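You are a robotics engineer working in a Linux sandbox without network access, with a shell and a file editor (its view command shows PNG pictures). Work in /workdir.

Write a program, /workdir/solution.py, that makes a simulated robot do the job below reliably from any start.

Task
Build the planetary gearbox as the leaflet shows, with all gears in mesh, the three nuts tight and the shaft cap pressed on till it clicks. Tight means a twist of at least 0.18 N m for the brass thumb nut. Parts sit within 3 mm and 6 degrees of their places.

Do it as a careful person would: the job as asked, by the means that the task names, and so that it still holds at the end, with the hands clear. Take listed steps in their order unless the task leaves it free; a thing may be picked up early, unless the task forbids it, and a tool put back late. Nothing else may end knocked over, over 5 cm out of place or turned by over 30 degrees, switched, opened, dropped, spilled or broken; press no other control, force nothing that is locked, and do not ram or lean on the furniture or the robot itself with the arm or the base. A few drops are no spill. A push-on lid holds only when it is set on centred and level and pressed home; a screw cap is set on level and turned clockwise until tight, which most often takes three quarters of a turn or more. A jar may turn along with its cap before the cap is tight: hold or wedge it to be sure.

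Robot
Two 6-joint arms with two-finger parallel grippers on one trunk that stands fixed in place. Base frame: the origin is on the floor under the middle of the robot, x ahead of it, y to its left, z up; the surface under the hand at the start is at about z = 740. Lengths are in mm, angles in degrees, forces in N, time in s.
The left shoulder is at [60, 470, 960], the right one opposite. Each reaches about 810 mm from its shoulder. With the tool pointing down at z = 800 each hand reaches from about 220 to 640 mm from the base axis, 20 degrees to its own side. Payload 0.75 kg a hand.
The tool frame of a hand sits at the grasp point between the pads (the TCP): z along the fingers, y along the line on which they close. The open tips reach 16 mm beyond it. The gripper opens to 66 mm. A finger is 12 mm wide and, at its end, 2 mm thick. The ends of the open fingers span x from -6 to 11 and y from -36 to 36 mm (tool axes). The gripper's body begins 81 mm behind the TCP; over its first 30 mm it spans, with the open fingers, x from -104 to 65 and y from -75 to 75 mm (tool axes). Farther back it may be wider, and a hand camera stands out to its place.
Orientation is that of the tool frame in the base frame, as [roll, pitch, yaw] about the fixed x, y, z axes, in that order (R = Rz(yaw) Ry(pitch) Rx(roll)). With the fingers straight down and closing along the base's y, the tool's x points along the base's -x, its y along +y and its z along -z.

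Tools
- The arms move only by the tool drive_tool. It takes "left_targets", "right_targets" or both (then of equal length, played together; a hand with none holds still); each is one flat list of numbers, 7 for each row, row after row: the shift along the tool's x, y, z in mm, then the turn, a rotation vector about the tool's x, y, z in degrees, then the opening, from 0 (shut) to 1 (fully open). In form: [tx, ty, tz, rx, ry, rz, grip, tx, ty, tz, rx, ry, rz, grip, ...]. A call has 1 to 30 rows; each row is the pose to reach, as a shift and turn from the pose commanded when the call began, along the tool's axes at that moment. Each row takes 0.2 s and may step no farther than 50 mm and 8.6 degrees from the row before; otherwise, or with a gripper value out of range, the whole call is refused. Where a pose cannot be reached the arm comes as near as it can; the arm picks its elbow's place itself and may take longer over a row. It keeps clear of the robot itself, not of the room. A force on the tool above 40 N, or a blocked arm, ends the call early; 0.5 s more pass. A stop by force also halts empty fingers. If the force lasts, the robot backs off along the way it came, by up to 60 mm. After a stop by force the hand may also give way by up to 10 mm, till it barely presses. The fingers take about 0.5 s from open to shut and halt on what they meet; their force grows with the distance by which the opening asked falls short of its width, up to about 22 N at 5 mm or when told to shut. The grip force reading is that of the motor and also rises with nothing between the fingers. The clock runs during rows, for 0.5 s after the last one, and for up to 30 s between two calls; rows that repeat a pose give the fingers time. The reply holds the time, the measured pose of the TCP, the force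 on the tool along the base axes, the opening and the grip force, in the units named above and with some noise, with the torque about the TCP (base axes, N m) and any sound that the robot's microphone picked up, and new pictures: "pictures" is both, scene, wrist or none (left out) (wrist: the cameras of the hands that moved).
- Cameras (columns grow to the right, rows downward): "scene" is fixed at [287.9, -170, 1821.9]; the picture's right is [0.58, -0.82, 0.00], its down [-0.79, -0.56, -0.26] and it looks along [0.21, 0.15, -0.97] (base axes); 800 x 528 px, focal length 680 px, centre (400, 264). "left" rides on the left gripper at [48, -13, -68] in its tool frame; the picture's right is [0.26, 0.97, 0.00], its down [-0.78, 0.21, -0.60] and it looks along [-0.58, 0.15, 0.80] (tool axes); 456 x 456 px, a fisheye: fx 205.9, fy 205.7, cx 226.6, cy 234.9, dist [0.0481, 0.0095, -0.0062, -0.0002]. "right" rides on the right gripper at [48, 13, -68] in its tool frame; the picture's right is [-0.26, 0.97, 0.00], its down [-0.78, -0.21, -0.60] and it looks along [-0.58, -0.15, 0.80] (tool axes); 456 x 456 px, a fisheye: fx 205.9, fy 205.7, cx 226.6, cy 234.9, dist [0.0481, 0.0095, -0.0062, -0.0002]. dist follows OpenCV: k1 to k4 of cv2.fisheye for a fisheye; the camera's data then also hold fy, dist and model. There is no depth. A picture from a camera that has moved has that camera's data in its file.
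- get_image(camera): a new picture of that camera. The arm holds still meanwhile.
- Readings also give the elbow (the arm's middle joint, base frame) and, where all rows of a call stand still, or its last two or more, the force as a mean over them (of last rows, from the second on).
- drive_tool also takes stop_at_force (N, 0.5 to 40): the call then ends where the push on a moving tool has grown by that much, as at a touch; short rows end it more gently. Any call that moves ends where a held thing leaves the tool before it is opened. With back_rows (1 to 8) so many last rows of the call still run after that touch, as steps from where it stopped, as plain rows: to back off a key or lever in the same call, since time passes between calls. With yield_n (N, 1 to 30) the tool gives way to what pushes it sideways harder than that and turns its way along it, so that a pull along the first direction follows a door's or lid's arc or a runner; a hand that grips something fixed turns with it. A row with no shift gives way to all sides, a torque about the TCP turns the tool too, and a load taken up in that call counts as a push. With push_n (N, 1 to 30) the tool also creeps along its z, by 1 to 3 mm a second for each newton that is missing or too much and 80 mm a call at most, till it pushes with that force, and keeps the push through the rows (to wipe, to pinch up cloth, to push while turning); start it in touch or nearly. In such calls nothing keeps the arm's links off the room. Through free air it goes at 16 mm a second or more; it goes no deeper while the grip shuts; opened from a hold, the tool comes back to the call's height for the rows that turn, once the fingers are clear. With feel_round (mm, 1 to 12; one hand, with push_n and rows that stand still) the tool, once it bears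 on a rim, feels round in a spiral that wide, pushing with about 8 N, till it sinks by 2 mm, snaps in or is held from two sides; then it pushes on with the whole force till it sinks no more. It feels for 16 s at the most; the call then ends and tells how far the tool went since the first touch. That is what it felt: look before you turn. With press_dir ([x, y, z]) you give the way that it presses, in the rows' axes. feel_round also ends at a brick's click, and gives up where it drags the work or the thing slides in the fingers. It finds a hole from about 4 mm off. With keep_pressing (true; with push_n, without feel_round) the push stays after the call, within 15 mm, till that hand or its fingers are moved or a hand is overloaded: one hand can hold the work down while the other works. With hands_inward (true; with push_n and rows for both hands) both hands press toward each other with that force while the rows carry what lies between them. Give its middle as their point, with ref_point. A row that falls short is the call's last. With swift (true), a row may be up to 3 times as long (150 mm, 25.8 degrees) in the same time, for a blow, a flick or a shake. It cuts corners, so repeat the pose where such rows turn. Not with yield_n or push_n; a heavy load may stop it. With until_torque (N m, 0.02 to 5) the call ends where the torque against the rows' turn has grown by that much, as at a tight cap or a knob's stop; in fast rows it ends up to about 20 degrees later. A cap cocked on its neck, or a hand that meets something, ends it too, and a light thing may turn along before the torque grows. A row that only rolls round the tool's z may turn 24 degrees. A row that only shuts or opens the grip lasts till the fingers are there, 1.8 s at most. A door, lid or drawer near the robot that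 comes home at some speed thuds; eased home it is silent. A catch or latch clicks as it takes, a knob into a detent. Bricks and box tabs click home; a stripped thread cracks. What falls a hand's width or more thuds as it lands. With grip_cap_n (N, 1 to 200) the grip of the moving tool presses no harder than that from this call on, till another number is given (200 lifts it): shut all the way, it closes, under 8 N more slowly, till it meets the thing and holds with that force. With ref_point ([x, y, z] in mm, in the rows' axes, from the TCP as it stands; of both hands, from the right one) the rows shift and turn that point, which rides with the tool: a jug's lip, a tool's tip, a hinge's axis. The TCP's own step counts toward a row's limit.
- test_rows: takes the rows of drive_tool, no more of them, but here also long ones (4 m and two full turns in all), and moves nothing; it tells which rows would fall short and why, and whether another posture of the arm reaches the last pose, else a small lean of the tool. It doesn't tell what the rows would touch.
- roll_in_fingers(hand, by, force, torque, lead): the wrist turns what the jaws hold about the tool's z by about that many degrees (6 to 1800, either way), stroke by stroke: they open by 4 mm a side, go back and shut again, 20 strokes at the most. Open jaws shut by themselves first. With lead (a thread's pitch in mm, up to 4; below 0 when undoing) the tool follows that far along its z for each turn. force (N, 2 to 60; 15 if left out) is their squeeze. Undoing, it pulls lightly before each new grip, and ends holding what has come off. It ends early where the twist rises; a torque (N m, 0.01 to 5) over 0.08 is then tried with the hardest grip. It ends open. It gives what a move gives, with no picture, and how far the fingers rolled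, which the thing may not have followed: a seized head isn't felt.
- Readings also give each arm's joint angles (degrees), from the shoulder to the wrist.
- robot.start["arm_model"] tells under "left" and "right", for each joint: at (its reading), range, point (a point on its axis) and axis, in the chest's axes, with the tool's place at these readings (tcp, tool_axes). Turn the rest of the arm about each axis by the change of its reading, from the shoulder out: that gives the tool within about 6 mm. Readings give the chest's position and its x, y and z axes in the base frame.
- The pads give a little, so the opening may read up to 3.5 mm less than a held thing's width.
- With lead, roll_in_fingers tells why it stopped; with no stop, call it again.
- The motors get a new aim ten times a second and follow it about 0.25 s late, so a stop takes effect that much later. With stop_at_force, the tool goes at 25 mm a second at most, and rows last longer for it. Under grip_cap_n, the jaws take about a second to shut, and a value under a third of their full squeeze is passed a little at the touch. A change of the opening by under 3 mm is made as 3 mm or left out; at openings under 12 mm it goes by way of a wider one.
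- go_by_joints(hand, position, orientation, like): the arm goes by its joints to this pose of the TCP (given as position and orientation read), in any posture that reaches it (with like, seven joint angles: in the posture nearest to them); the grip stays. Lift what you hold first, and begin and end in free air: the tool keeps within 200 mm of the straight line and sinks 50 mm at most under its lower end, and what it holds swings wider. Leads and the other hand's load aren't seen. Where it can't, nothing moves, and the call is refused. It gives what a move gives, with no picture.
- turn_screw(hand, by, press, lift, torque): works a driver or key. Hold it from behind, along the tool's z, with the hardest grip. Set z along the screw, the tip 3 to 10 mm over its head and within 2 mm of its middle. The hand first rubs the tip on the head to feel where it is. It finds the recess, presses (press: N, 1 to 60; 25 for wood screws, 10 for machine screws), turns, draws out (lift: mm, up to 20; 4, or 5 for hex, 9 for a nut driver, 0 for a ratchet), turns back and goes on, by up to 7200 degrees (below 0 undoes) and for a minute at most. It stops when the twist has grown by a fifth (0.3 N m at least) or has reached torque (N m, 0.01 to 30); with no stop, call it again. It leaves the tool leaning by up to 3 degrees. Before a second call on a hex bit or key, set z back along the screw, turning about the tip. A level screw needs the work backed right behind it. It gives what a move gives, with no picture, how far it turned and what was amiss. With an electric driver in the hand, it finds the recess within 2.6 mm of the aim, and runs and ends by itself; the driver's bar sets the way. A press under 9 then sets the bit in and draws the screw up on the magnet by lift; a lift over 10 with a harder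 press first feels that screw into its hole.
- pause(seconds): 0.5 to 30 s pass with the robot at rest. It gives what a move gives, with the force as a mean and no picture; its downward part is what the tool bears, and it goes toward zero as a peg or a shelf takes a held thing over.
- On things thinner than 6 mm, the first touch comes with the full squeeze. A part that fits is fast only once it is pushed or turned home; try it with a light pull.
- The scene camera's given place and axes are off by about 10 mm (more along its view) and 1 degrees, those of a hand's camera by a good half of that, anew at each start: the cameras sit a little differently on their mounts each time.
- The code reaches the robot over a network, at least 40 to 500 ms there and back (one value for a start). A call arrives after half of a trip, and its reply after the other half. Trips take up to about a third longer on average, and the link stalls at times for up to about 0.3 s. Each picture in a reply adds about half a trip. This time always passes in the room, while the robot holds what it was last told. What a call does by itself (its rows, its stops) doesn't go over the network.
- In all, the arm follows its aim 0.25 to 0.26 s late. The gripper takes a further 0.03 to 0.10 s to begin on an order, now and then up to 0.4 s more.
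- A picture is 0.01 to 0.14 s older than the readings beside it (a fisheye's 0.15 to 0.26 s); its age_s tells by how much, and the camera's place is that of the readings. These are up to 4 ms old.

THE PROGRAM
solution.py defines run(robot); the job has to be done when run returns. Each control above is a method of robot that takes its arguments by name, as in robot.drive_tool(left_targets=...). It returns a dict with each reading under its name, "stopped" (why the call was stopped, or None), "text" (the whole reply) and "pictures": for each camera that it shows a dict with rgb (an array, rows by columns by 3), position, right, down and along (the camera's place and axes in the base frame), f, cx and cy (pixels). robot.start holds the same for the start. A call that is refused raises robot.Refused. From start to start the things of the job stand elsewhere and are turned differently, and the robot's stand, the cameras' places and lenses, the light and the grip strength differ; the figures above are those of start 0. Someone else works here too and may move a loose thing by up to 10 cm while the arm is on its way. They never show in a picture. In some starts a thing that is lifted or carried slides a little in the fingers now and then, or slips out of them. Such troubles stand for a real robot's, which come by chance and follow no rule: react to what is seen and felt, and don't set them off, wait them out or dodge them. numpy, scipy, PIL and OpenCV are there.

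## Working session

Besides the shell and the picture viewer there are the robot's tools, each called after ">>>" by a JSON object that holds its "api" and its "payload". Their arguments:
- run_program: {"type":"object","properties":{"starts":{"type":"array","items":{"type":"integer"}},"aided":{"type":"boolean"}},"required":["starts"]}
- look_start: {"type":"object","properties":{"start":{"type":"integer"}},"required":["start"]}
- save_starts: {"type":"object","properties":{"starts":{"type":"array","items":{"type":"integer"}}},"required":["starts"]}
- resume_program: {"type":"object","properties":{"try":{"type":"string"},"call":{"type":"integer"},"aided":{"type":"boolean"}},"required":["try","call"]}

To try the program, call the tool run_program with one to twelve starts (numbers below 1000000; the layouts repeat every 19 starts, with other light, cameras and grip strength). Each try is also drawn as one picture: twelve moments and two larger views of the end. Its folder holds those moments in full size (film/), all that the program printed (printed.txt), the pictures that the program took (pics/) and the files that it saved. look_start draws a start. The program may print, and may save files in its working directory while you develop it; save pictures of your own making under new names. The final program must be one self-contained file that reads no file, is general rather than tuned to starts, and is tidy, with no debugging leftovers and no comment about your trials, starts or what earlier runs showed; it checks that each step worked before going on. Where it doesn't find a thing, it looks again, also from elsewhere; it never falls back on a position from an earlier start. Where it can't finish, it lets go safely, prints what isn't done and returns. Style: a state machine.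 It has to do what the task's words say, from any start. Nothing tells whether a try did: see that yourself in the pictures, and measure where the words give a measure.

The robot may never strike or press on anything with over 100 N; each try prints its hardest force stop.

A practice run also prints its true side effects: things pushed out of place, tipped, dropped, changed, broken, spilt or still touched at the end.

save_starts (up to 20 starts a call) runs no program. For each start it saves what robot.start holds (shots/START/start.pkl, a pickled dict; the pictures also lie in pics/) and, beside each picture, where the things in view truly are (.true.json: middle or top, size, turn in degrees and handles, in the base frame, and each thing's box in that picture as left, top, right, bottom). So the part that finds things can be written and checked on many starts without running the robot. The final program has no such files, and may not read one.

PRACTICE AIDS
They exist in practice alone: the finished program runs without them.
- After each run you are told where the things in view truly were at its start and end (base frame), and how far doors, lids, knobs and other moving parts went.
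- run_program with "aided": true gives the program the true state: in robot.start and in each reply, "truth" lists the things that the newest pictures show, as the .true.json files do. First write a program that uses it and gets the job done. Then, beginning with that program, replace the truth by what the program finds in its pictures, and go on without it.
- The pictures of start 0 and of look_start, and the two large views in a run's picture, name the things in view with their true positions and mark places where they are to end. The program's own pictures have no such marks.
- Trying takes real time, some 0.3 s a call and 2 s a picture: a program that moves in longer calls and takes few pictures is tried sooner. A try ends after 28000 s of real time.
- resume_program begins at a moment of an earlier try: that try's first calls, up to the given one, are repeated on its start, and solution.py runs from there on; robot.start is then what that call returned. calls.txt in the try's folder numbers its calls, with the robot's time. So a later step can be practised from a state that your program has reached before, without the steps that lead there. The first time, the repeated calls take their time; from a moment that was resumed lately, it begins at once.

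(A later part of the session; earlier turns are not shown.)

>>> {"api": "run_program", "payload": {"starts": [44,74,95,96,99,100,102,103,106,109,111,113], "aided": true}}

```text
start 44: the program ran to its end; ended at 1906 s after 961 calls; force stops 0; side effects: none; picture: runs/058_start44/film.png
truly, at the start (base frame, mm): steel dowel middle [480.0, 100.0, 763.0], turned -90.0 degrees; planet gear middle [436.0, 60.0, 755.0], turned -7.0 degrees; steel dowel middle [538.0, 100.0, 763.0], turned -90.0 degrees; planet gear middle [490.0, 270.0, 759.0], turned -90.0 degrees; steel dowel middle [596.0, 100.0, 763.0], turned -90.0 degrees; planet gear middle [425.0, 136.0, 752.0], turned -165.0 degrees; blue bearing middle [560.0, 350.0, 757.0], turned -90.0 degrees; blue bearing middle [560.0, 290.0, 757.0], turned -90.0 degrees; blue bearing middle [560.0, 230.0, 757.0], turned -90.0 degrees; blue bearing middle [560.0, 170.0, 757.0], turned -90.0 degrees; sun gear middle [690.0, 160.0, 780.0], turned -90.0 degrees; ring gear middle [756.0, 325.0, 755.0], turned -177.0 degrees; three-armed cover middle [651.0, -370.0, 761.0], turned -90.0 degrees; hand crank middle [685.0, -209.0, 765.0], turned -90.0 degrees; brass thumb nut middle [485.0, -190.0, 758.0], turned -90.0 degrees; brass thumb nut middle [485.0, -255.0, 758.0], turned -90.0 degrees
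truly, at the end (base frame, mm): steel dowel middle [607.0, -44.0, 775.0], turned -146.0 degrees; planet gear middle [607.0, -44.0, 778.0], turned -31.0 degrees; steel dowel middle [552.0, -74.0, 775.0], turned -178.0 degrees; planet gear middle [551.0, -73.0, 778.0], turned -175.0 degrees; steel dowel middle [554.0, -11.0, 775.0], turned -110.0 degrees; planet gear middle [554.0, -11.0, 778.0], turned -92.0 degrees; sun gear middle [571.0, -43.0, 792.0], turned -102.0 degrees; ring gear middle [570.0, -42.0, 778.0], turned 138.0 degrees; three-armed cover middle [552.0, -43.0, 797.0], turned -92.0 degrees; hand crank middle [586.0, -55.0, 820.0], turned -41.0 degrees; brass thumb nut middle [611.0, 20.0, 815.0], turned -56.0 degrees; brass thumb nut middle [496.0, -40.0, 815.0], turned -84.0 degrees; brass thumb nut middle [606.0, -109.0, 809.0], turned -23.0 degrees; shaft cap middle [571.0, -43.0, 822.0], turned -87.0 degrees
[' 961 == report 18 right t 1905.5'] 1 setbacks calls 961 real 1745 cpu 136

start 74: the program ran to its end; ended at 1955 s after 1053 calls; force stops 0; side effects: none; picture: runs/058_start74/film.png
truly, at the start (base frame, mm): steel dowel middle [430.0, 150.0, 763.0], turned -90.0 degrees; planet gear middle [339.0, 178.0, 747.0], turned 131.0 degrees; steel dowel middle [488.0, 150.0, 763.0], turned -90.0 degrees; planet gear middle [440.0, 320.0, 759.0], turned -90.0 degrees; steel dowel middle [546.0, 150.0, 763.0], turned -90.0 degrees; planet gear middle [436.0, 194.0, 755.0], turned -38.0 degrees; blue bearing middle [510.0, 340.0, 757.0], turned -90.0 degrees; blue bearing middle [510.0, 280.0, 757.0], turned -90.0 degrees; blue bearing middle [510.0, 220.0, 757.0], turned -90.0 degrees; sun gear middle [640.0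, 210.0, 780.0], turned -90.0 degrees; ring gear middle [698.0, 342.0, 757.0], turned -170.0 degrees; three-armed cover middle [601.0, -320.0, 761.0], turned -90.0 degrees; hand crank middle [683.0, -89.0, 765.0], turned -92.0 degrees; brass thumb nut middle [377.0, -249.0, 751.0], turned 26.0 degrees; brass thumb nut middle [435.0, -205.0, 758.0], turned -90.0 degrees; brass thumb nut middle [434.0, -375.0, 755.0], turned -135.0 degrees
truly, at the end (base frame, mm): steel dowel middle [501.0, -25.0, 775.0], turned -108.0 degrees; planet gear middle [500.0, 37.0, 778.0], turned 177.0 degrees; planet gear middle [500.0, -24.0, 778.0], turned -43.0 degrees; steel dowel middle [554.0, 8.0, 775.0], turned -92.0 degrees; planet gear middle [554.0, 8.0, 778.0], turned -100.0 degrees; sun gear middle [517.0, 6.0, 792.0], turned -86.0 degrees; ring gear middle [517.0, 8.0, 778.0], turned 170.0 degrees; three-armed cover middle [499.0, 6.0, 797.0], turned -89.0 degrees; hand crank middle [518.0, -13.0, 820.0], turned -86.0 degrees; brass thumb nut middle [443.0, 5.0, 815.0], turned -114.0 degrees; brass thumb nut middle [554.0, 73.0, 809.0], turned -68.0 degrees; brass thumb nut middle [557.0, -57.0, 815.0], turned -163.0 degrees; shaft cap middle [517.0, 6.0, 822.0], turned 78.0 degrees
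['1053 == report 18 right t 1955.5'] 3 setbacks calls 1053 real 2758 cpu 116

start 95: the program ran to its end; ended at 1980 s after 955 calls; force stops 0; side effects: none; picture: runs/058_start95/film.png
truly, at the start (base frame, mm): steel dowel middle [430.0, 150.0, 763.0], turned -90.0 degrees; planet gear middle [440.0, 395.0, 759.0], turned -90.0 degrees; steel dowel middle [488.0, 150.0, 763.0], turned -90.0 degrees; planet gear middle [445.0, 207.0, 755.0], turned -16.0 degrees; steel dowel middle [546.0, 150.0, 763.0], turned -90.0 degrees; planet gear middle [376.0, 145.0, 753.0], turned 53.0 degrees; blue bearing middle [510.0, 400.0, 757.0], turned -90.0 degrees; blue bearing middle [510.0, 340.0, 757.0], turned -90.0 degrees; blue bearing middle [510.0, 280.0, 757.0], turned -90.0 degrees; blue bearing middle [510.0, 220.0, 757.0], turned -90.0 degrees; sun gear middle [640.0, 210.0, 780.0], turned -90.0 degrees; ring gear middle [645.0, 361.0, 760.0], turned 148.0 degrees; three-armed cover middle [601.0, -320.0, 761.0], turned -90.0 degrees; hand crank middle [686.0, -86.0, 765.0], turned 92.0 degrees; brass thumb nut middle [435.0, -140.0, 758.0], turned -90.0 degrees; brass thumb nut middle [435.0, -205.0, 758.0], turned -90.0 degrees
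truly, at the end (base frame, mm): steel dowel middle [504.0, -19.0, 775.0], turned -120.0 degrees; planet gear middle [505.0, -19.0, 778.0], turned -155.0 degrees; steel dowel middle [505.0, 43.0, 775.0], turned -110.0 degrees; planet gear middle [504.0, 43.0, 778.0], turned -14.0 degrees; steel dowel middle [559.0, 12.0, 775.0], turned -165.0 degrees; planet gear middle [559.0, 12.0, 778.0], turned 23.0 degrees; sun gear middle [523.0, 12.0, 792.0], turned -94.0 degrees; ring gear middle [523.0, 11.0, 778.0], turned 105.0 degrees; three-armed cover middle [504.0, 12.0, 797.0], turned -91.0 degrees; hand crank middle [506.0, 3.0, 820.0], turned -154.0 degrees; brass thumb nut middle [561.0, 77.0, 815.0], turned -118.0 degrees; brass thumb nut middle [447.0, 13.0, 815.0], turned -107.0 degrees; brass thumb nut middle [559.0, -53.0, 809.0], turned 76.0 degrees; shaft cap middle [523.0, 12.0, 822.0], turned 159.0 degrees
[' 955 == report 18 right t 1979.8'] 0 setbacks calls 955 real 1894 cpu 101

start 96: the program ran to its end; ended at 2225 s after 1105 calls; force stops 0; side effects: none; picture: runs/058_start96/film.png
truly, at the start (base frame, mm): steel dowel middle [480.0, 150.0, 763.0], turned -90.0 degrees; planet gear middle [490.0, 395.0, 759.0], turned -90.0 degrees; steel dowel middle [538.0, 150.0, 763.0], turned -90.0 degrees; planet gear middle [490.0, 320.0, 759.0], turned -90.0 degrees; steel dowel middle [596.0, 150.0, 763.0], turned -90.0 degrees; planet gear middle [416.0, 164.0, 751.0], turned -126.0 degrees; blue bearing middle [560.0, 400.0, 757.0], turned -90.0 degrees; blue bearing middle [560.0, 340.0, 757.0], turned -90.0 degrees; blue bearing middle [560.0, 280.0, 757.0], turned -90.0 degrees; blue bearing middle [560.0, 220.0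, 757.0], turned -90.0 degrees; sun gear middle [690.0, 210.0, 780.0], turned -90.0 degrees; ring gear middle [753.0, 345.0, 757.0], turned -35.0 degrees; three-armed cover middle [651.0, -320.0, 761.0], turned -90.0 degrees; hand crank middle [685.0, -158.0, 765.0], turned -90.0 degrees; brass thumb nut middle [485.0, -140.0, 758.0], turned -90.0 degrees; brass thumb nut middle [485.0, -205.0, 758.0], turned -90.0 degrees
truly, at the end (base frame, mm): steel dowel middle [551.0, -21.0, 775.0], turned 89.0 degrees; planet gear middle [551.0, -21.0, 778.0], turned -144.0 degrees; steel dowel middle [551.0, 41.0, 775.0], turned 122.0 degrees; planet gear middle [551.0, 42.0, 778.0], turned -84.0 degrees; steel dowel middle [605.0, 10.0, 775.0], turned 153.0 degrees; planet gear middle [605.0, 10.0, 778.0], turned 37.0 degrees; sun gear middle [569.0, 10.0, 792.0], turned -107.0 degrees; ring gear middle [569.0, 11.0, 778.0], turned -65.0 degrees; three-armed cover middle [550.0, 10.0, 797.0], turned -90.0 degrees; hand crank middle [582.0, -4.0, 820.0], turned -49.0 degrees; brass thumb nut middle [607.0, 76.0, 809.0], turned -111.0 degrees; brass thumb nut middle [494.0, 10.0, 815.0], turned -81.0 degrees; brass thumb nut middle [607.0, -54.0, 815.0], turned -58.0 degrees; shaft cap middle [569.0, 10.0, 822.0], turned 133.0 degrees
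['1105 == report 18 right t 2225.3'] 0 setbacks calls 1105 real 2927 cpu 106

start 99: the program ran to its end; ended at 2719 s after 1126 calls; force stops 0; side effects: none; picture: runs/058_start99/film.png
truly, at the start (base frame, mm): steel dowel middle [480.0, 150.0, 763.0], turned -90.0 degrees; planet gear middle [490.0, 395.0, 759.0], turned -90.0 degrees; steel dowel middle [538.0, 150.0, 763.0], turned -90.0 degrees; planet gear middle [384.0, 209.0, 747.0], turned -25.0 degrees; steel dowel middle [596.0, 150.0, 763.0], turned -90.0 degrees; planet gear middle [504.0, 201.0, 755.0], turned -144.0 degrees; blue bearing middle [560.0, 400.0, 757.0], turned -90.0 degrees; blue bearing middle [560.0, 340.0, 757.0], turned -90.0 degrees; blue bearing middle [560.0, 280.0, 757.0], turned -90.0 degrees; blue bearing middle [560.0, 220.0, 757.0], turned -90.0 degrees; sun gear middle [690.0, 210.0, 780.0], turned -90.0 degrees; ring gear middle [701.0, 370.0, 759.0], turned 32.0 degrees; three-armed cover middle [651.0, -320.0, 761.0], turned -90.0 degrees; hand crank middle [685.0, -159.0, 765.0], turned -90.0 degrees; brass thumb nut middle [485.0, -140.0, 758.0], turned -90.0 degrees; brass thumb nut middle [485.0, -205.0, 758.0], turned -90.0 degrees
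truly, at the end (base frame, mm): steel dowel middle [550.0, -22.0, 775.0], turned 153.0 degrees; planet gear middle [550.0, -21.0, 778.0], turned -144.0 degrees; steel dowel middle [548.0, 41.0, 775.0], turned -83.0 degrees; planet gear middle [548.0, 41.0, 778.0], turned 35.0 degrees; steel dowel middle [603.0, 12.0, 775.0], turned -112.0 degrees; planet gear middle [603.0, 12.0, 778.0], turned 154.0 degrees; sun gear middle [567.0, 11.0, 792.0], turned -103.0 degrees; ring gear middle [567.0, 10.0, 778.0], turned -11.0 degrees; three-armed cover middle [548.0, 9.0, 797.0], turned -87.0 degrees; hand crank middle [580.0, -2.0, 820.0], turned -43.0 degrees; brass thumb nut middle [601.0, 77.0, 809.0], turned -78.0 degrees; brass thumb nut middle [492.0, 7.0, 815.0], turned -79.0 degrees; brass thumb nut middle [608.0, -53.0, 815.0], turned 104.0 degrees; shaft cap middle [567.0, 11.0, 822.0], turned 113.0 degrees
['1126 == report 18 right t 2718.5'] 1 setbacks calls 1126 real 3233 cpu 118

start 100: the program ran to its end; ended at 1998 s after 1002 calls; force stops 0; side effects: none; picture: runs/058_start100/film.png
truly, at the start (base frame, mm): steel dowel middle [430.0, 250.0, 763.0], turned -90.0 degrees; planet gear middle [440.0, 495.0, 759.0], turned -90.0 degrees; steel dowel middle [488.0, 250.0, 763.0], turned -90.0 degrees; planet gear middle [348.0, 281.0, 747.0], turned 170.0 degrees; steel dowel middle [546.0, 250.0, 763.0], turned -90.0 degrees; planet gear middle [435.0, 302.0, 755.0], turned 7.0 degrees; blue bearing middle [510.0, 500.0, 757.0], turned -90.0 degrees; blue bearing middle [510.0, 440.0, 757.0], turned -90.0 degrees; blue bearing middle [510.0, 380.0, 757.0], turned -90.0 degrees; blue bearing middle [510.0, 320.0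, 757.0], turned -90.0 degrees; sun gear middle [640.0, 310.0, 780.0], turned -90.0 degrees; ring gear middle [707.0, 452.0, 756.0], turned -176.0 degrees; three-armed cover middle [601.0, -220.0, 761.0], turned -90.0 degrees; hand crank middle [635.0, -58.0, 765.0], turned -90.0 degrees; brass thumb nut middle [359.0, -144.0, 747.0], turned -61.0 degrees; brass thumb nut middle [435.0, -105.0, 758.0], turned -90.0 degrees
truly, at the end (base frame, mm): steel dowel middle [505.0, 83.0, 775.0], turned -64.0 degrees; planet gear middle [505.0, 83.0, 778.0], turned -47.0 degrees; steel dowel middle [503.0, 145.0, 775.0], turned -164.0 degrees; planet gear middle [503.0, 145.0, 778.0], turned -125.0 degrees; steel dowel middle [558.0, 116.0, 775.0], turned -148.0 degrees; planet gear middle [558.0, 115.0, 778.0], turned -27.0 degrees; sun gear middle [523.0, 115.0, 792.0], turned -123.0 degrees; ring gear middle [522.0, 114.0, 778.0], turned 148.0 degrees; three-armed cover middle [533.0, 99.0, 797.0], turned 32.0 degrees; hand crank middle [531.0, 98.0, 820.0], turned -63.0 degrees; brass thumb nut middle [447.0, 111.0, 815.0], turned -26.0 degrees; brass thumb nut middle [557.0, 181.0, 809.0], turned -105.0 degrees; brass thumb nut middle [562.0, 51.0, 815.0], turned -61.0 degrees; shaft cap middle [523.0, 115.0, 822.0], turned 123.0 degrees; gearbox base middle [522.0, 114.0, 779.0], turned -88.0 degrees; gearbox kit board middle [545.0, 110.0, 752.0], turned -90.0 degrees
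['1002 == report 18 left t 1998.4'] 2 setbacks calls 1002 real 2182 cpu 111

start 102: the program ran to its end; ended at 2076 s after 1104 calls; force stops 0; side effects: none; picture: runs/058_start102/film.png
truly, at the start (base frame, mm): steel dowel middle [430.0, 250.0, 763.0], turned -90.0 degrees; planet gear middle [440.0, 495.0, 759.0], turned -90.0 degrees; steel dowel middle [488.0, 250.0, 763.0], turned -90.0 degrees; planet gear middle [440.0, 420.0, 759.0], turned -90.0 degrees; steel dowel middle [546.0, 250.0, 763.0], turned -90.0 degrees; planet gear middle [372.0, 253.0, 752.0], turned 145.0 degrees; blue bearing middle [510.0, 500.0, 757.0], turned -90.0 degrees; blue bearing middle [510.0, 440.0, 757.0], turned -90.0 degrees; blue bearing middle [510.0, 380.0, 757.0], turned -90.0 degrees; blue bearing middle [510.0, 320.0, 757.0], turned -90.0 degrees; sun gear middle [640.0, 310.0, 780.0], turned -90.0 degrees; ring gear middle [692.0, 479.0, 755.0], turned 114.0 degrees; three-armed cover middle [601.0, -220.0, 761.0], turned -90.0 degrees; hand crank middle [676.0, 91.0, 765.0], turned 95.0 degrees; brass thumb nut middle [386.0, -148.0, 755.0], turned -113.0 degrees; brass thumb nut middle [435.0, -105.0, 758.0], turned -90.0 degrees
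truly, at the end (base frame, mm): steel dowel middle [495.0, 77.0, 775.0], turned -81.0 degrees; planet gear middle [495.0, 77.0, 778.0], turned -160.0 degrees; steel dowel middle [503.0, 138.0, 775.0], turned -157.0 degrees; planet gear middle [503.0, 139.0, 778.0], turned -101.0 degrees; steel dowel middle [553.0, 101.0, 775.0], turned -147.0 degrees; planet gear middle [553.0, 101.0, 778.0], turned 83.0 degrees; sun gear middle [517.0, 105.0, 792.0], turned -125.0 degrees; ring gear middle [517.0, 107.0, 778.0], turned 52.0 degrees; three-armed cover middle [524.0, 88.0, 797.0], turned 23.0 degrees; hand crank middle [527.0, 121.0, 820.0], turned 56.0 degrees; brass thumb nut middle [443.0, 114.0, 815.0], turned -157.0 degrees; brass thumb nut middle [563.0, 165.0, 815.0], turned -110.0 degrees; brass thumb nut middle [547.0, 36.0, 809.0], turned -88.0 degrees; shaft cap middle [517.0, 105.0, 822.0], turned 145.0 degrees; gearbox base middle [517.0, 105.0, 779.0], turned -97.0 degrees; gearbox kit board middle [545.0, 110.0, 752.0], turned -90.0 degrees
['1104 == report 18 left t 2075.6'] 0 setbacks calls 1104 real 2472 cpu 103

start 103: the program ran to its end; ended at 1750 s after 933 calls; force stops 0; side effects: none; picture: runs/058_start103/film.png
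truly, at the start (base frame, mm): steel dowel middle [430.0, 150.0, 763.0], turned -90.0 degrees; planet gear middle [440.0, 395.0, 759.0], turned -90.0 degrees; steel dowel middle [488.0, 150.0, 763.0], turned -90.0 degrees; planet gear middle [360.0, 152.0, 747.0], turned 81.0 degrees; steel dowel middle [546.0, 150.0, 763.0], turned -90.0 degrees; planet gear middle [440.0, 245.0, 759.0], turned -90.0 degrees; blue bearing middle [510.0, 400.0, 757.0], turned -90.0 degrees; blue bearing middle [510.0, 340.0, 757.0], turned -90.0 degrees; blue bearing middle [510.0, 280.0, 757.0], turned -90.0 degrees; blue bearing middle [510.0, 220.0, 757.0], turned -90.0 degrees; sun gear middle [640.0, 210.0, 780.0], turned -90.0 degrees; ring gear middle [697.0, 341.0, 757.0], turned -82.0 degrees; three-armed cover middle [601.0, -320.0, 761.0], turned -90.0 degrees; hand crank middle [695.0, -107.0, 765.0], turned 94.0 degrees; brass thumb nut middle [435.0, -140.0, 758.0], turned -90.0 degrees; brass thumb nut middle [435.0, -205.0, 758.0], turned -90.0 degrees
truly, at the end (base frame, mm): steel dowel middle [503.0, -20.0, 775.0], turned -67.0 degrees; planet gear middle [503.0, -21.0, 778.0], turned -59.0 degrees; steel dowel middle [499.0, 42.0, 775.0], turned -172.0 degrees; planet gear middle [555.0, 14.0, 778.0], turned 42.0 degrees; steel dowel middle [555.0, 13.0, 775.0], turned -121.0 degrees; planet gear middle [499.0, 41.0, 778.0], turned -59.0 degrees; sun gear middle [519.0, 11.0, 792.0], turned -103.0 degrees; ring gear middle [519.0, 12.0, 778.0], turned -120.0 degrees; three-armed cover middle [500.0, 10.0, 797.0], turned -87.0 degrees; hand crank middle [501.0, 5.0, 820.0], turned -162.0 degrees; brass thumb nut middle [553.0, 78.0, 809.0], turned -100.0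 degrees; brass thumb nut middle [444.0, 8.0, 815.0], turned -78.0 degrees; brass thumb nut middle [560.0, -51.0, 815.0], turned -151.0 degrees; shaft cap middle [519.0, 11.0, 824.0], turned 107.0 degrees
[' 933 == report 18 right t 1749.5'] 0 setbacks calls 933 real 1832 cpu 99

start 106: the program ran to its end; ended at 2581 s after 1123 calls; force stops 0; side effects: none; picture: runs/058_start106/film.png
truly, at the start (base frame, mm): steel dowel middle [430.0, 250.0, 763.0], turned -90.0 degrees; planet gear middle [440.0, 495.0, 759.0], turned -90.0 degrees; steel dowel middle [488.0, 250.0, 763.0], turned -90.0 degrees; planet gear middle [440.0, 420.0, 759.0], turned -90.0 degrees; steel dowel middle [670.0, 164.0, 763.0], turned -108.0 degrees; planet gear middle [351.0, 251.0, 747.0], turned 58.0 degrees; blue bearing middle [510.0, 500.0, 757.0], turned -90.0 degrees; blue bearing middle [510.0, 440.0, 757.0], turned -90.0 degrees; blue bearing middle [510.0, 380.0, 757.0], turned -90.0 degrees; blue bearing middle [510.0, 320.0, 757.0], turned -90.0 degrees; sun gear middle [640.0, 310.0, 780.0], turned -90.0 degrees; ring gear middle [695.0, 462.0, 757.0], turned -59.0 degrees; three-armed cover middle [601.0, -220.0, 761.0], turned -90.0 degrees; hand crank middle [635.0, -59.0, 765.0], turned -90.0 degrees; brass thumb nut middle [435.0, -149.0, 755.0], turned -2.0 degrees; brass thumb nut middle [435.0, -105.0, 758.0], turned -90.0 degrees
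truly, at the end (base frame, mm): steel dowel middle [503.0, 82.0, 775.0], turned 156.0 degrees; planet gear middle [505.0, 145.0, 778.0], turned -122.0 degrees; steel dowel middle [504.0, 144.0, 775.0], turned -125.0 degrees; planet gear middle [557.0, 112.0, 778.0], turned -136.0 degrees; steel dowel middle [557.0, 112.0, 775.0], turned -119.0 degrees; planet gear middle [503.0, 82.0, 778.0], turned 85.0 degrees; sun gear middle [521.0, 113.0, 792.0], turned -115.0 degrees; ring gear middle [520.0, 112.0, 778.0], turned 139.0 degrees; three-armed cover middle [502.0, 114.0, 797.0], turned -91.0 degrees; hand crank middle [532.0, 98.0, 820.0], turned -55.0 degrees; brass thumb nut middle [446.0, 114.0, 815.0], turned -42.0 degrees; brass thumb nut middle [560.0, 177.0, 815.0], turned -118.0 degrees; brass thumb nut middle [557.0, 47.0, 809.0], turned 134.0 degrees; shaft cap middle [521.0, 113.0, 822.0], turned -62.0 degrees; gearbox base middle [521.0, 113.0, 779.0], turned -91.0 degrees; gearbox kit board middle [544.0, 111.0, 752.0], turned -90.0 degrees
['1123 == report 18 left t 2581.0'] 2 setbacks calls 1123 real 2605 cpu 128

start 109: the program ran to its end; ended at 2242 s after 1192 calls; force stops 0; side effects: none; picture: runs/058_start109/film.png
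truly, at the start (base frame, mm): steel dowel middle [430.0, 250.0, 763.0], turned -90.0 degrees; planet gear middle [440.0, 495.0, 759.0], turned -90.0 degrees; steel dowel middle [488.0, 250.0, 763.0], turned -90.0 degrees; planet gear middle [377.0, 209.0, 753.0], turned 177.0 degrees; steel dowel middle [682.0, 151.0, 763.0], turned 29.0 degrees; planet gear middle [379.0, 290.0, 753.0], turned 138.0 degrees; blue bearing middle [510.0, 500.0, 757.0], turned -90.0 degrees; blue bearing middle [510.0, 440.0, 757.0], turned -90.0 degrees; blue bearing middle [510.0, 380.0, 757.0], turned -90.0 degrees; blue bearing middle [510.0, 320.0, 757.0], turned -90.0 degrees; sun gear middle [640.0, 310.0, 780.0], turned -90.0 degrees; ring gear middle [697.0, 431.0, 757.0], turned -23.0 degrees; three-armed cover middle [601.0, -220.0, 761.0], turned -90.0 degrees; hand crank middle [635.0, -59.0, 765.0], turned -90.0 degrees; brass thumb nut middle [367.0, -144.0, 747.0], turned 171.0 degrees; brass thumb nut middle [432.0, -145.0, 755.0], turned 80.0 degrees
truly, at the end (base frame, mm): steel dowel middle [508.0, 81.0, 775.0], turned -167.0 degrees; planet gear middle [508.0, 81.0, 778.0], turned -154.0 degrees; steel dowel middle [509.0, 143.0, 775.0], turned 170.0 degrees; planet gear middle [510.0, 143.0, 778.0], turned -34.0 degrees; steel dowel middle [562.0, 111.0, 775.0], turned -54.0 degrees; planet gear middle [563.0, 111.0, 778.0], turned 104.0 degrees; sun gear middle [527.0, 112.0, 792.0], turned -118.0 degrees; ring gear middle [527.0, 111.0, 778.0], turned -63.0 degrees; three-armed cover middle [508.0, 112.0, 797.0], turned -90.0 degrees; hand crank middle [537.0, 96.0, 820.0], turned -57.0 degrees; brass thumb nut middle [565.0, 176.0, 809.0], turned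 -120.0 degrees; brass thumb nut middle [452.0, 113.0, 815.0], turned 20.0 degrees; brass thumb nut middle [563.0, 46.0, 815.0], turned 115.0 degrees; shaft cap middle [527.0, 112.0, 822.0], turned -58.0 degrees; gearbox base middle [527.0, 112.0, 779.0], turned -91.0 degrees; gearbox kit board middle [545.0, 110.0, 752.0], turned -90.0 degrees
['1192 == report 18 left t 2241.5'] 6 setbacks calls 1192 real 2761 cpu 139

start 111: the program ran to its end; ended at 2318 s after 1124 calls; force stops 0; side effects: gearbox cap is still touched; picture: runs/058_start111/film.png
truly, at the start (base frame, mm): steel dowel middle [430.0, 250.0, 763.0], turned -90.0 degrees; planet gear middle [440.0, 495.0, 759.0], turned -90.0 degrees; steel dowel middle [488.0, 250.0, 763.0], turned -90.0 degrees; planet gear middle [440.0, 420.0, 759.0], turned -90.0 degrees; steel dowel middle [668.0, 149.0, 763.0], turned -88.0 degrees; planet gear middle [362.0, 239.0, 747.0], turned -6.0 degrees; blue bearing middle [510.0, 500.0, 757.0], turned -90.0 degrees; blue bearing middle [510.0, 440.0, 757.0], turned -90.0 degrees; blue bearing middle [510.0, 380.0, 757.0], turned -90.0 degrees; blue bearing middle [510.0, 320.0, 757.0], turned -90.0 degrees; sun gear middle [640.0, 310.0, 780.0], turned -90.0 degrees; ring gear middle [646.0, 430.0, 760.0], turned 25.0 degrees; three-armed cover middle [601.0, -220.0, 761.0], turned -90.0 degrees; hand crank middle [635.0, -59.0, 765.0], turned -90.0 degrees; brass thumb nut middle [435.0, -40.0, 758.0], turned -90.0 degrees; brass thumb nut middle [435.0, -105.0, 758.0], turned -90.0 degrees
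truly, at the end (base frame, mm): steel dowel middle [500.0, 90.0, 775.0], turned -158.0 degrees; planet gear middle [500.0, 90.0, 778.0], turned -174.0 degrees; steel dowel middle [498.0, 152.0, 775.0], turned -90.0 degrees; planet gear middle [498.0, 153.0, 778.0], turned -91.0 degrees; steel dowel middle [553.0, 123.0, 775.0], turned -122.0 degrees; planet gear middle [554.0, 123.0, 778.0], turned -31.0 degrees; sun gear middle [518.0, 122.0, 792.0], turned -116.0 degrees; ring gear middle [517.0, 123.0, 778.0], turned 0.0 degrees; three-armed cover middle [528.0, 106.0, 797.0], turned 33.0 degrees; hand crank middle [529.0, 107.0, 820.0], turned -54.0 degrees; brass thumb nut middle [552.0, 188.0, 809.0], turned -58.0 degrees; brass thumb nut middle [442.0, 118.0, 815.0], turned -65.0 degrees; brass thumb nut middle [558.0, 59.0, 815.0], turned 117.0 degrees; shaft cap middle [530.0, 176.0, 916.0], turned -140.0 degrees; gearbox base middle [517.0, 122.0, 779.0], turned -87.0 degrees; gearbox kit board middle [545.0, 111.0, 752.0], turned -90.0 degrees
['1124 == find_base 17 left t 2317.7'] 11 setbacks calls 1124 real 2660 cpu 134

start 113: the program ran to its end; ended at 2166 s after 952 calls; force stops 0; side effects: none; picture: runs/058_start113/film.png
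truly, at the start (base frame, mm): steel dowel middle [430.0, 150.0, 763.0], turned -90.0 degrees; planet gear middle [336.0, 163.0, 747.0], turned 88.0 degrees; steel dowel middle [488.0, 150.0, 763.0], turned -90.0 degrees; planet gear middle [440.0, 320.0, 759.0], turned -90.0 degrees; steel dowel middle [546.0, 150.0, 763.0], turned -90.0 degrees; planet gear middle [440.0, 245.0, 759.0], turned -90.0 degrees; blue bearing middle [510.0, 400.0, 757.0], turned -90.0 degrees; blue bearing middle [510.0, 340.0, 757.0], turned -90.0 degrees; blue bearing middle [510.0, 280.0, 757.0], turned -90.0 degrees; blue bearing middle [510.0, 220.0, 757.0], turned -90.0 degrees; sun gear middle [640.0, 210.0, 780.0], turned -90.0 degrees; ring gear middle [701.0, 361.0, 756.0], turned -8.0 degrees; three-armed cover middle [601.0, -320.0, 761.0], turned -90.0 degrees; hand crank middle [701.0, -109.0, 765.0], turned -92.0 degrees; brass thumb nut middle [435.0, -140.0, 758.0], turned -90.0 degrees; brass thumb nut middle [435.0, -205.0, 758.0], turned -90.0 degrees
truly, at the end (base frame, mm): steel dowel middle [495.0, -26.0, 775.0], turned -96.0 degrees; planet gear middle [503.0, 36.0, 778.0], turned 121.0 degrees; steel dowel middle [504.0, 36.0, 775.0], turned -128.0 degrees; planet gear middle [495.0, -26.0, 778.0], turned 0.0 degrees; steel dowel middle [553.0, -2.0, 775.0], turned -138.0 degrees; planet gear middle [553.0, -3.0, 778.0], turned -141.0 degrees; sun gear middle [517.0, 3.0, 792.0], turned -107.0 degrees; ring gear middle [517.0, 2.0, 778.0], turned -49.0 degrees; three-armed cover middle [498.0, 5.0, 797.0], turned -98.0 degrees; hand crank middle [499.0, -2.0, 820.0], turned -166.0 degrees; brass thumb nut middle [563.0, 62.0, 815.0], turned -88.0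 degrees; brass thumb nut middle [443.0, 13.0, 815.0], turned -107.0 degrees; brass thumb nut middle [546.0, -67.0, 809.0], turned -66.0 degrees; shaft cap middle [517.0, 3.0, 822.0], turned -10.0 degrees
[' 952 == report 18 right t 2166.0'] 0 setbacks calls 952 real 2163 cpu 105
```

```bash
cd /workdir; for d in runs/058_*; do echo "$d: $(tail -n 3 $d/notes.txt | cut -c1-110 | tr '\n' '|')"; grep -h '!!' $d/notes.txt | cut -c1-100; grep -h 'tightened' $d/notes.txt | cut -c1-220; done
```

```text
runs/058_start100: 1001 == finish 18 left t 1996.0|1002 == report 18 left t 1998.4|1002 PRINT The gearbox is built.|
 796 !! it is not between the fingers
 801 !! it has been moved
 729   tightened True True [0.23 0.26 0.29 0.3  0.4  0.29 0.36 0.33]
runs/058_start102: 1103 == finish 18 left t 2073.1|1104 == report 18 left t 2075.6|1104 PRINT The gearbox is built.|
 980   tightened True True [0.22 0.11 0.17 0.17 0.19 0.16 0.23 0.24 0.18 0.2  0.29 0.31]
runs/058_start103:  932 == finish 18 right t 1746.5| 933 == report 18 right t 1749.5| 933 PRINT The gearbox is built.|
 750   tightened True True [0.32 0.35 0.34 0.38 0.38 0.37 0.4  0.4 ]
runs/058_start106: 1122 == finish 18 left t 2578.2|1123 == report 18 left t 2581.0|1123 PRINT The gearbox is built.|
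 495 !! it does not sit right
 720 !! its edges do not show clearly
 991   tightened True True [0.34 0.36 0.42 0.42 0.32 0.29 0.28 0.29]
runs/058_start109: 1192 == report 18 left t 2241.5|1192 PRINT Unsure: nut 1 was not felt to reach 0.18 N m|1192 PRINT The gearbox is built.|
 185 !! stopped in row 10 (left hand): the held thing left the tool
 203 !! stopped in row 9 (left hand): the held thing left the tool
 685 !! it is not where it was
 693 !! it is not where it was
 735 !! it has been moved
1104 !! stopped in row 2 (left hand): the held thing left the tool
 937   tightened True False [0.31 0.26 0.29 0.26 0.25 0.18 0.23 0.19 0.18 0.08 0.16 0.17 0.11 0.17 0.17 0.08 0.24 0.23 0.19 0.2 ]
runs/058_start111: 1124 PRINT cap: the base is not in sight|1124 !! the base is not in sight|1124 == find_base 17 left t 2317.7|
 463 !! it does not sit right
 549 !! it does not sit right
 945 !! it is not between the fingers
 950 !! it has been moved
1104 !! it does not sit right
1115 !! the base is not where it was
1117 !! the base is not where it was
1119 !! the base is not where it was
1121 !! the base is not where it was
1123 !! the base is not where it was
1124 !! the base is not in sight
 869   tightened True True [0.15 0.18 0.21 0.24 0.25 0.27 0.24 0.28 0.31]
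runs/058_start113:  950 == finish 18 right t 2154.8| 952 == report 18 right t 2166.0| 952 PRINT The gearbox is built.|
 813   tightened True True [0.24 0.2  0.21 0.17 0.23 0.26 0.25 0.3 ]
runs/058_start44:  959 == finish 18 right t 1895.1| 961 == report 18 right t 1905.5| 961 PRINT The gearbox is built.|
 178 !! stopped in row 3 (left hand): the held thing left the tool
 856   tightened True True [0.29 0.24 0.26 0.28 0.35 0.42 0.45 0.46]
runs/058_start74: 1053 == report 18 right t 1955.5|1053 PRINT Unsure: nut 1 was not felt to reach 0.18 N m|1053 PRINT The gearbox is built.|
 754 !! stopped in row 5 (left hand): the held thing left the tool
 796 !! stopped in row 19 (left hand): the held thing left the tool
 836 !! stopped in row 21 (left hand): the held thing left the tool
 881   tightened True False [0.02 0.08 0.28 0.2  0.23 0.24 0.15 0.19 0.18 0.15 0.12 0.07 0.09 0.06 0.16 0.07 0.17 0.17 0.19 0.09]
runs/058_start95:  953 == finish 18 right t 1968.7| 955 == report 18 right t 1979.8| 955 PRINT The gearbox is built.|
 836   tightened True True [0.3  0.27 0.26 0.24 0.21 0.03 0.2  0.21]
runs/058_start96: 1104 == finish 18 right t 2222.1|1105 == report 18 right t 2225.3|1105 PRINT The gearbox is built.|
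 912   tightened True True [0.21 0.27 0.27 0.29 0.29 0.24 0.29 0.29]
runs/058_start99: 1123 == finish 18 right t 2702.7|1126 == report 18 right t 2718.5|1126 PRINT The gearbox is built.|
 382 !! its edges do not show clearly
 845   tightened True True [0.11 0.18 0.25 0.16 0.21 0.17 0.12 0.29 0.23 0.25 0.29 0.27]
```

```bash
cd /workdir; awk '$1>=1060' runs/058_start111/notes.txt | cut -c1-200; ls runs/058_start111 | tail -30 | tr '\n' ' '
```

```text
1071   lowered to 3.2 owed 14.1: 21.0(-0.4 0.2) 20.5(-1.2 0.7) 20.0(-1.6 0.8) 19.4(-0.9 0.3) 19.5(-0.9 0.3) 19.4(-1.2 0.6) J 18.5(0.7 -0.6) 19.2(-0.7 -0.0) J 19.3(-1.0 0.7) J 19.3(-1.2 0.1) J 16.0(1.0
1073 == check 16 left t 2194.8
1076   base [ 0.21  0.08  1.99 -7.88 11.22  0.05] 0.81 209
1076   base [ 0.17  0.14  1.84 -8.44 11.44  0.28] 0.62 158
1076   base [ 0.16  0.15  2.21 -8.04 11.5  -0.1 ] 0.61 130
1076   result [-0.1   0.66 -0.11] lean 1.94 yaw -53.91 0.78 341
1076   seated sun gear [ 1.55 -2.72  2.81] 0.48 76
1076 == advance 16 left t 2200.7
1076 == choose 17 left t 2200.7
1076 == locate 17 left t 2200.7
1083   sighted 0.23 [ -56.  -436.     6.5]
1083   measured [ -55.35 -433.87    5.72] lean 0.0 yaw -0.17 0.74 151
1083 == take 17 right t 2231.9
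1083   carry right 8.14  [-8. 11. 73.] lean 47 width 19 [ 38.  46.  91. -45.  70. -46.] [  53.   65.   36.  -10.   33. -166.]
1084   near [0.   0.79 0.09 0.02] 0.88 64 tool [-2.06  0.55 24.08]
1085   near [ 0.   -0.43  0.19  0.01] 0.75 55 tool [-0.99 -0.25  9.63]
1088   beside 0.2
1089   gripped 0.2 17.8
1091   in hand [-0.28  0.22  0.01  0.7  -1.83  0.64] 0.86 48
1091 == hover 17 right t 2245.8
1092   in hand [-0.2   0.25  0.01  0.49 -1.52  1.38] 0.93 51
1092   base [ 0.07  0.08  1.53 -7.66 11.64 -0.03] 0.74 104
1092   seated sun gear [-0.   -0.53 -2.23] 0.71 15
1094   in hand [-0.13  0.2   0.01  0.38 -1.2   1.5 ] 0.93 52
1094   base [ 0.07 -0.03  2.52 -7.71  9.49  0.1 ] 0.62 81
1094 == insert 17 right t 2254.7
1099   lowered to -0.4 owed 0.2: 4.6(1.1 -0.3) 1.0(0.5 -0.2) -0.4(0.4 -1.0)
1101 == check 17 right t 2262.6
1104   base [ 0.12  0.05  2.65 -7.03 12.44 -0.11] 0.83 175
1104   base [ 0.1  -0.02  1.09 -8.23 12.25 -0.26] 0.6 134
1104   base [ 0.2  -0.06  1.6  -7.88 11.2  -0.09] 0.69 172
1104   result [ 0.24  1.22 -2.63] lean 0.05 yaw 113.94 0.85 187
1104 PRINT cap: it does not sit right
1104 !! it does not sit right
1104 == take 17 right t 2268.6
1106   carry left 2.52  [-8. 11. 73.] lean 33 width 19 [ -31.   35.   89.  -34.   30. -125.] [ -31.   35.   88.  -33.   31. -125.]
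1107   near [ 0.   -0.16 -0.2   0.03] 0.75 43 tool [-0.12 -3.86 27.81]
1108   near [0.   0.44 0.12 0.04] 0.74 42 tool [ 0.28 -3.76 10.12]
1111   beside 0.79
1112   gripped 0.79 17.8
1114   in hand [-0.57 -0.44  0.26 -0.98 -0.06  0.7 ] 0.62 28
1114 == hover 17 left t 2293.3
1115   in hand [-0.58 -0.43  0.26 -0.91 -0.02  0.37] 0.7 31
1115   base [ 0.    0.06  2.12 -7.53 11.88 -0.15] 0.49 74
1115 PRINT cap: the base is not where it was
1115 !! the base is not where it was
1115 == find_base 17 left t 2295.1
1116   in hand [-0.57 -0.45  0.26 -0.86  0.01  1.59] 0.7 32
1116   base [  0.     0.   -40.4   -7.23  11.75  -0.03] 0.71 45
1116 == hover 17 left t 2297.3
1117   in hand [-0.56 -0.46  0.26 -0.7  -0.1   1.32] 0.73 33
1117   base [  0.07   0.04 -40.61  -8.3   11.28  -0.03] 0.28 51
1117 PRINT cap: the base is not where it was
1117 !! the base is not where it was
1117 == find_base 17 left t 2300.6
1118   in hand [-0.58 -0.38  0.26 -0.79  0.03  1.2 ] 0.61 28
1118   base [ 0.04  0.01  2.66 -6.94 10.51  0.02] 0.64 45
1118 == hover 17 left t 2302.8
1119   in hand [-0.57 -0.47  0.26 -0.68 -0.08  1.16] 0.78 35
1119   base [-0.01  0.03  2.88 -7.56 11.68 -0.05] 0.46 67
1119 PRINT cap: the base is not where it was
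1119 !! the base is not where it was
1119 == find_base 17 left t 2305.6
1120   in hand [-0.58 -0.38  0.26 -0.73  0.03  0.74] 0.48 21
1120   base [-0.01  0.01  1.45 -6.48 11.46  0.01] 0.65 63
1120 == hover 17 left t 2307.8
1121   in hand [-0.57 -0.35  0.26 -0.65  0.06  0.55] 0.74 35
1121   base [ 0.    0.07  1.73 -7.56 11.89 -0.07] 0.45 70
1121 PRINT cap: the base is not where it was
1121 !! the base is not where it was
1121 == find_base 17 left t 2310.6
1122   in hand [-0.57 -0.41  0.26 -0.47 -0.02  1.82] 0.46 22
1122   base [-0.01  0.01  1.73 -7.26 12.19 -0.12] 0.55 61
1122 == hover 17 left t 2312.8
1123   in hand [-0.56 -0.4   0.26 -0.44 -0.05  0.99] 0.85 41
1123   base [ 0.02  0.03  1.72 -7.64 11.59 -0.03] 0.46 71
1123 PRINT cap: the base is not where it was
1123 !! the base is not where it was
1123 == find_base 17 left t 2315.7
1124   in hand [-0.57 -0.39  0.26 -0.94 -0.06  0.19] 0.57 26
1124   base [-0.01 -0.01  1.31 -7.76 11.83  0.08] 0.45 61
1124 PRINT cap: the base is not in sight
1124 !! the base is not in sight
1124 == find_base 17 left t 2317.7
cp_710_hover.pkl cp_723_check.pkl cp_726_tighten.pkl cp_74_check.pkl cp_77_choose.pkl cp_77_locate.pkl cp_872_choose.pkl cp_872_locate.pkl cp_877_locate.pkl cp_88_hover.pkl cp_890_hover.pkl cp_905_check.pkl cp_908_tighten.pkl cp_910_choose.pkl cp_910_locate.pkl cp_936_locate.pkl cp_947_locate.pkl cp_950_locate.pkl cp_964_hover.pkl cp_977_check.pkl cp_980_tighten.pkl cp_981_choose.pkl cp_981_locate.pkl film film.png log.pkl notes.txt pics printed.txt solution.py 
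```

```bash
cd /workdir; awk '$1>=700 && $1<=885' runs/058_start74/notes.txt | cut -c1-150 | grep -v '  dry' | awk 'NR%1==0' | head -150
```

```text
 700   stroke [ 0.1 -0.9  0.2] [ 0.4 -0.2 -0.1] 24.6 0.09 22.1 [ 0.5  0.4 -0.6] [-1.2 -2.5  0.2]
 702   stroke [-0.1 -0.1 -0.7] [-0.1  0.2 -0.8] 24.6 0.04 17.7 [ 0.5  0.4 -0.4] [-1.2 -2.5  0.2]
 704   stroke [ 0.3 -0.1 -0.2] [ 0.6 -0.3 -0.9] 24.4 0.04 17.3 [ 0.4  0.4 -0.4] [-1.2 -2.5  0.2]
 705   nut [34.38 64.45 60.8 ] 0.84 79
 706   stroke [ 0.5  0.3 -1.1] [-0.  -0.1 -1.8] 24.6 0.05 22.0 [ 0.3  0.3 -0. ] [-1.2 -2.5  0.2]
 708   stroke [-0.8  0.9  0.6] [-0.6  0.4  0.6] 24.6 0.08 23.1 [ 0.5  0.1 -0.2] [-1.2 -2.5  0.2]
 710   stroke [-0.6 -0.8 -2.1] [-0.8  0.5 -1.9] 24.9 0.05 22.9 [0.7 0.3 0.4] [-1.2 -2.5  0.2]
 712   stroke [0.2 0.8 0.8] [ 0.1 -0.2  0.7] 24.9 0.1 22.1 [0.6 0.1 0.2] [-1.2 -2.5  0.2]
 713   nut [34.09 64.58 60.33] 0.95 89
 714   stroke [-0.1  0.5  0.2] [-0.8  0.4 -0.3] 24.9 0.07 18.3 [ 0.7 -0.1  0.1] [-1.2 -2.5  0.2]
 716   stroke [ 1.9 -0.5  2.2] [ 1.2 -0.6  0.6] 24.9 0.04 23.1 [ 0.1  0.  -0.5] [-1.2 -2.5  0.2]
 718   stroke [-0.5  1.2  0.1] [-1.   0.4 -1.3] 24.9 0.09 19.2 [ 0.3 -0.3 -0.6] [-1.2 -2.5  0.2]
 720   stroke [ 0.6 -1.   1.7] [ 0.2 -0.   0.8] 24.9 0.09 18.9 [ 0.1 -0.  -1.1] [-1.2 -2.5  0.2]
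 721   nut [34.13 64.55 59.6 ] 0.89 84
 722   stroke [-0.1  0.2 -2.1] [-0.4  0.1 -1.8] 24.9 0.05 18.4 [ 0.1 -0.1 -0.4] [-1.2 -2.5  0.2]
 724   stroke [-1.3  1.1 -0.8] [-0.7  0.4 -0.4] 24.9 0.04 18.6 [ 0.5 -0.4 -0.2] [-1.2 -2.5  0.2]
 726   stroke [-0.2 -0.6  0.3] [-0.3  0.1 -1. ] 24.9 -0.02 17.3 [ 0.5 -0.2 -0.3] [-1.2 -2.5  0.2]
 728   stroke [ 1.2 -1.4  3.1] [ 1.  -0.8  2.1] 24.6 0.06 18.7 [ 0.2  0.2 -1.2] [-1.2 -2.5  0.2]
 729   nut [33.76 64.62 59.49] 0.94 88
 730   stroke [ 1.  -0.5  2. ] [ 0.7 -0.6  1.8] 24.6 0.07 22.7 [-0.1  0.4 -1.8] [-1.2 -2.5  0.2]
 732   stroke [-0.8 -0.4 -2.2] [-0.9  0.4 -1.8] 24.6 0.12 23.5 [ 0.1  0.5 -1.2] [-1.2 -2.5  0.2]
 734   stroke [ 0.  -1.1  2. ] [-0.  -0.   1.5] 24.4 0.08 23.6 [ 0.1  0.8 -1.7] [-1.2 -2.5  0.2]
 736   stroke [-0.3 -0.   0.2] [-0.4  0.4 -0.9] 24.6 0.08 18.3 [ 0.2  0.8 -1.8] [-1.2 -2.5  0.2]
 737   nut [33.86 64.44 58.83] 0.91 86
 738   stroke [ 1.  -0.5 -0.1] [ 1.  -0.5 -0.2] 24.6 0.11 21.1 [-0.1  1.  -1.8] [-1.2 -2.5  0.2]
 740   stroke [-0.6  0.2 -0.9] [-1.3  0.9 -2.5] 24.6 0.06 18.5 [ 0.1  0.9 -1.5] [-1.2 -2.5  0.2]
 742   stroke [-1.4 -0.2 -2.6] [-1.   0.7 -1.6] 24.9 0.07 23.0 [ 0.5  1.  -0.7] [-1.2 -2.5  0.2]
 744   stroke [ 1.1 -0.6  4.9] [ 1.1 -0.4  4.1] 24.6 0.11 18.8 [ 0.1  1.1 -2.2] [-1.2 -2.5  0.2]
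 745   nut [33.78 64.54 58.2 ] 0.83 78
 746   stroke [-0.6  0.3 -2.8] [-0.9  0.5 -2.4] 24.6 0.23 19.1 [ 0.3  1.  -1.4] [-1.2 -2.5  0.2]
 748   stroke [-0.4  0.3 -2. ] [ 0.2 -0.1 -1.8] 24.6 0.2 22.5 [ 0.4  0.9 -0.8] [-1.2 -2.5  0.2]
 750   stroke [0.  0.4 0.3] [ 2.9 -1.8  3.4] 23.5 0.02 21.3 [ 0.4  0.8 -0.8] [-1.2 -2.5  0.2]
 752   stroke [-0.6  0.7 -0.2] [ 2.6 -1.7  2.4] 24.1 0.08 20.6 [ 0.6  0.6 -0.8] [-1.2 -2.5  0.2]
 753   nut [31.23 65.65 58.63] 0.93 87
 754 PRINT nut: stopped in row 5 (left hand): the held thing left the tool
 754 !! stopped in row 5 (left hand): the held thing left the tool
 754 == recover 13 left t 1315.2
 757 == find_base 13 left t 1318.9
 760   base [ 0.04 -0.15  1.55 -2.3  -1.11  0.11] 0.82 189
 760 == tighten 13 left t 1333.3
 760   strokes left 11.91 33 46.0 [ -36.   44.   74.  -17.   28. -156.] holder [ -0. -77.   0.] [30. 58. 58. 42. 56. 94.]
 761   nut [31.88 66.24 58.33] 1.0 94
 768   touched 0.79 4.1
 770   nut [31.16 65.82 58.39] 0.8 75
 782   stroke [ 0.9 -0.2  0. ] [ 0.6 -1.9  0.5] 24.9 0.31 20.7 [-1.9  3.6 -1.4] [-3.5  2.1 -3.8]
 784   stroke [ 1.1 -0.3  1.4] [ 1.2 -1.4  1.9] 24.9 0.24 20.6 [-2.2  3.7 -1.8] [-3.5  2.1 -3.8]
 785   nut [31.82 65.22 57.96] 0.84 79
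 786   stroke [-0.5  1.1 -0.6] [ 1.  -0.1 -0.1] 24.9 0.28 20.5 [-2.1  3.4 -1.6] [-3.5  2.1 -3.8]
 788   stroke [ 0.  -0.5  1.1] [ 0.5 -0.2  1.1] 24.6 0.2 17.2 [-2.1  3.5 -2. ] [-3.5  2.1 -3.8]
 789   nut [31.87 64.87 57.99] 0.83 78
 790   stroke [ 0.  -0.2 -0.2] [ 0.4 -0.9  0.3] 24.6 0.23 17.7 [-2.1  3.6 -1.9] [-3.5  2.1 -3.8]
 792   stroke [-0.5  0.6 -1.5] [ 0.4  1.9 -1.2] 24.6 0.24 19.8 [-1.9  3.4 -1.5] [-3.5  2.1 -3.8]
 793   nut [31.91 64.48 57.98] 0.78 73
 794   stroke [ 1.4 -0.5  0.8] [ 0.4 -1.2 -0.1] 24.6 0.15 17.5 [-2.4  3.6 -1.7] [-3.5  2.1 -3.8]
 796 PRINT nut: stopped in row 19 (left hand): the held thing left the tool
 796 !! stopped in row 19 (left hand): the held thing left the tool
 796 == recover 13 left t 1421.1
 799 == find_base 13 left t 1425.2
 801   base [ 0.   -0.06  0.53 -2.24 -1.81  0.07] 0.85 115
 801 == tighten 13 left t 1430.1
 801   strokes left 11.91 33 46.0 [ -36.   45.   73.  -17.   29. -156.] holder [ -2. -78.   0.] [ 33.  51.  74.  45.  36. 106.]
 802   nut [31.87 64.81 57.87] 1.0 94
 808   touched 0.69 6.6
 810   nut [32.05 64.37 57.96] 0.95 89
 820   stroke [0.2 0.  0.8] [-0.3 -0.9  0.4] 24.6 0.19 14.6 [-0.2  0.7  1.9] [-1.7 -0.7 -0.3]
 822   stroke [ 0.   0.  -1.2] [ 0.  -0.4 -0.6] 24.6 0.18 20.0 [-0.2  0.7  2.3] [-1.7 -0.7 -0.3]
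 823   nut [31.83 64.21 57.75] 0.87 82
 824   stroke [ 0.4  0.2 -0.6] [ 0.2 -0.3 -0.4] 24.6 0.15 17.4 [-0.3  0.7  2.4] [-1.7 -0.7 -0.3]
 826   stroke [ 0.5 -0.7  0.4] [ 0.5 -0.2  0.7] 24.6 0.12 20.6 [-0.5  0.9  2.3] [-1.7 -0.7 -0.3]
 827   nut [31.88 64.11 57.75] 0.83 78
 828   stroke [-0.7  0.8  0. ] [ 0.3 -1.9  0.3] 24.6 0.07 19.5 [-0.3  0.6  2.3] [-1.7 -0.7 -0.3]
 830   stroke [-0.1 -0.8  1.5] [0.5 0.2 0.8] 24.6 0.09 19.5 [-0.2  0.9  1.9] [-1.7 -0.7 -0.3]
 831   nut [31.93 63.99 57.81] 0.86 81
 832   stroke [ 0.  -0.1 -1.7] [ 0.5 -0.1 -0.9] 24.6 0.17 20.6 [-0.2  0.9  2.4] [-1.7 -0.7 -0.3]
 834   stroke [-0.5  0.3  1. ] [ 0.3 -1.   0.8] 24.6 0.13 19.6 [-0.1  0.8  2.1] [-1.7 -0.7 -0.3]
 836 PRINT nut: stopped in row 21 (left hand): the held thing left the tool
 836 !! stopped in row 21 (left hand): the held thing left the tool
 836 == recover 13 left t 1524.2
 839 == find_base 13 left t 1528.3
 841   base [-0.   -0.03  0.39 -2.2  -2.58 -0.04] 0.9 63
 841 == tighten 13 left t 1533.3
 841   strokes left 12.55 33 46.0 [-48.  58.  47.  32.  62. 100.] holder [ -2. -79.  -0.] [29. 58. 61. 48. 55. 88.]
 843   nut [31.98 63.87 58.35] 0.96 90
 850   touched 0.73 5.7
 852   nut [31.84 63.59 58.6 ] 1.0 94
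 862   stroke [ 0.5 -0.1  0.8] [-1.1 -0.1 -1.1] 24.9 0.06 15.4 [0.5 0.2 0.5] [-1.4 -1.8  0.9]
 864   stroke [-0.6 -0.2 -1. ] [ 2.6 -2.7  1.4] 24.4 0.16 17.7 [0.7 0.3 0.8] [-1.4 -1.8  0.9]
 865   nut [30.61 63.02 58.85] 0.94 88
 866   stroke [ 1.1 -0.3 -0.1] [-1.1 -0.5 -1.5] 24.9 0.07 20.1 [0.4 0.4 0.8] [-1.4 -1.8  0.9]
 868   stroke [0.3 1.1 0.3] [ 2.8 -1.8  1.4] 24.1 0.17 19.6 [0.2 0.1 0.8] [-1.4 -1.8  0.9]
 870   stroke [ 2.1 -0.6  1.6] [ 2.5 -1.8  1.4] 24.4 0.17 19.6 [-0.4  0.2  0.3] [-1.4 -1.8  0.9]
 872   stroke [-0.1  0.4  1.6] [ 1.7 -1.8  1.9] 24.4 0.17 19.1 [-0.3  0.1 -0.2] [-1.4 -1.8  0.9]
 873   nut [28.93 63.28 58.89] 0.96 90
 874   stroke [ 0.7 -0.2  0.7] [ 1.9 -2.   1.1] 24.4 0.19 20.2 [-0.5  0.2 -0.4] [-1.4 -1.8  0.9]
 876   stroke [-0.3  0.2 -0.8] [-0.4 -0.2 -1.6] 24.9 0.09 16.9 [-0.5  0.1 -0.2] [-1.4 -1.8  0.9]
 877   nut [28.12 63.04 59.15] 0.83 78
 881   tightened True False [0.02 0.08 0.28 0.2  0.23 0.24 0.15 0.19 0.18 0.15 0.12 0.07 0.09 0.06 0.16 0.07 0.17 0.17 0.19 0.09]
 881 == advance 13 left t 1637.7
 881 == find_base 14 left t 1637.7
 884   base [-0.03 -0.13  1.14 -6.65 -3.14  0.04] 0.91 305
 884 == choose 14 left t 1650.3
 884 == locate 14 left t 1650.3
```

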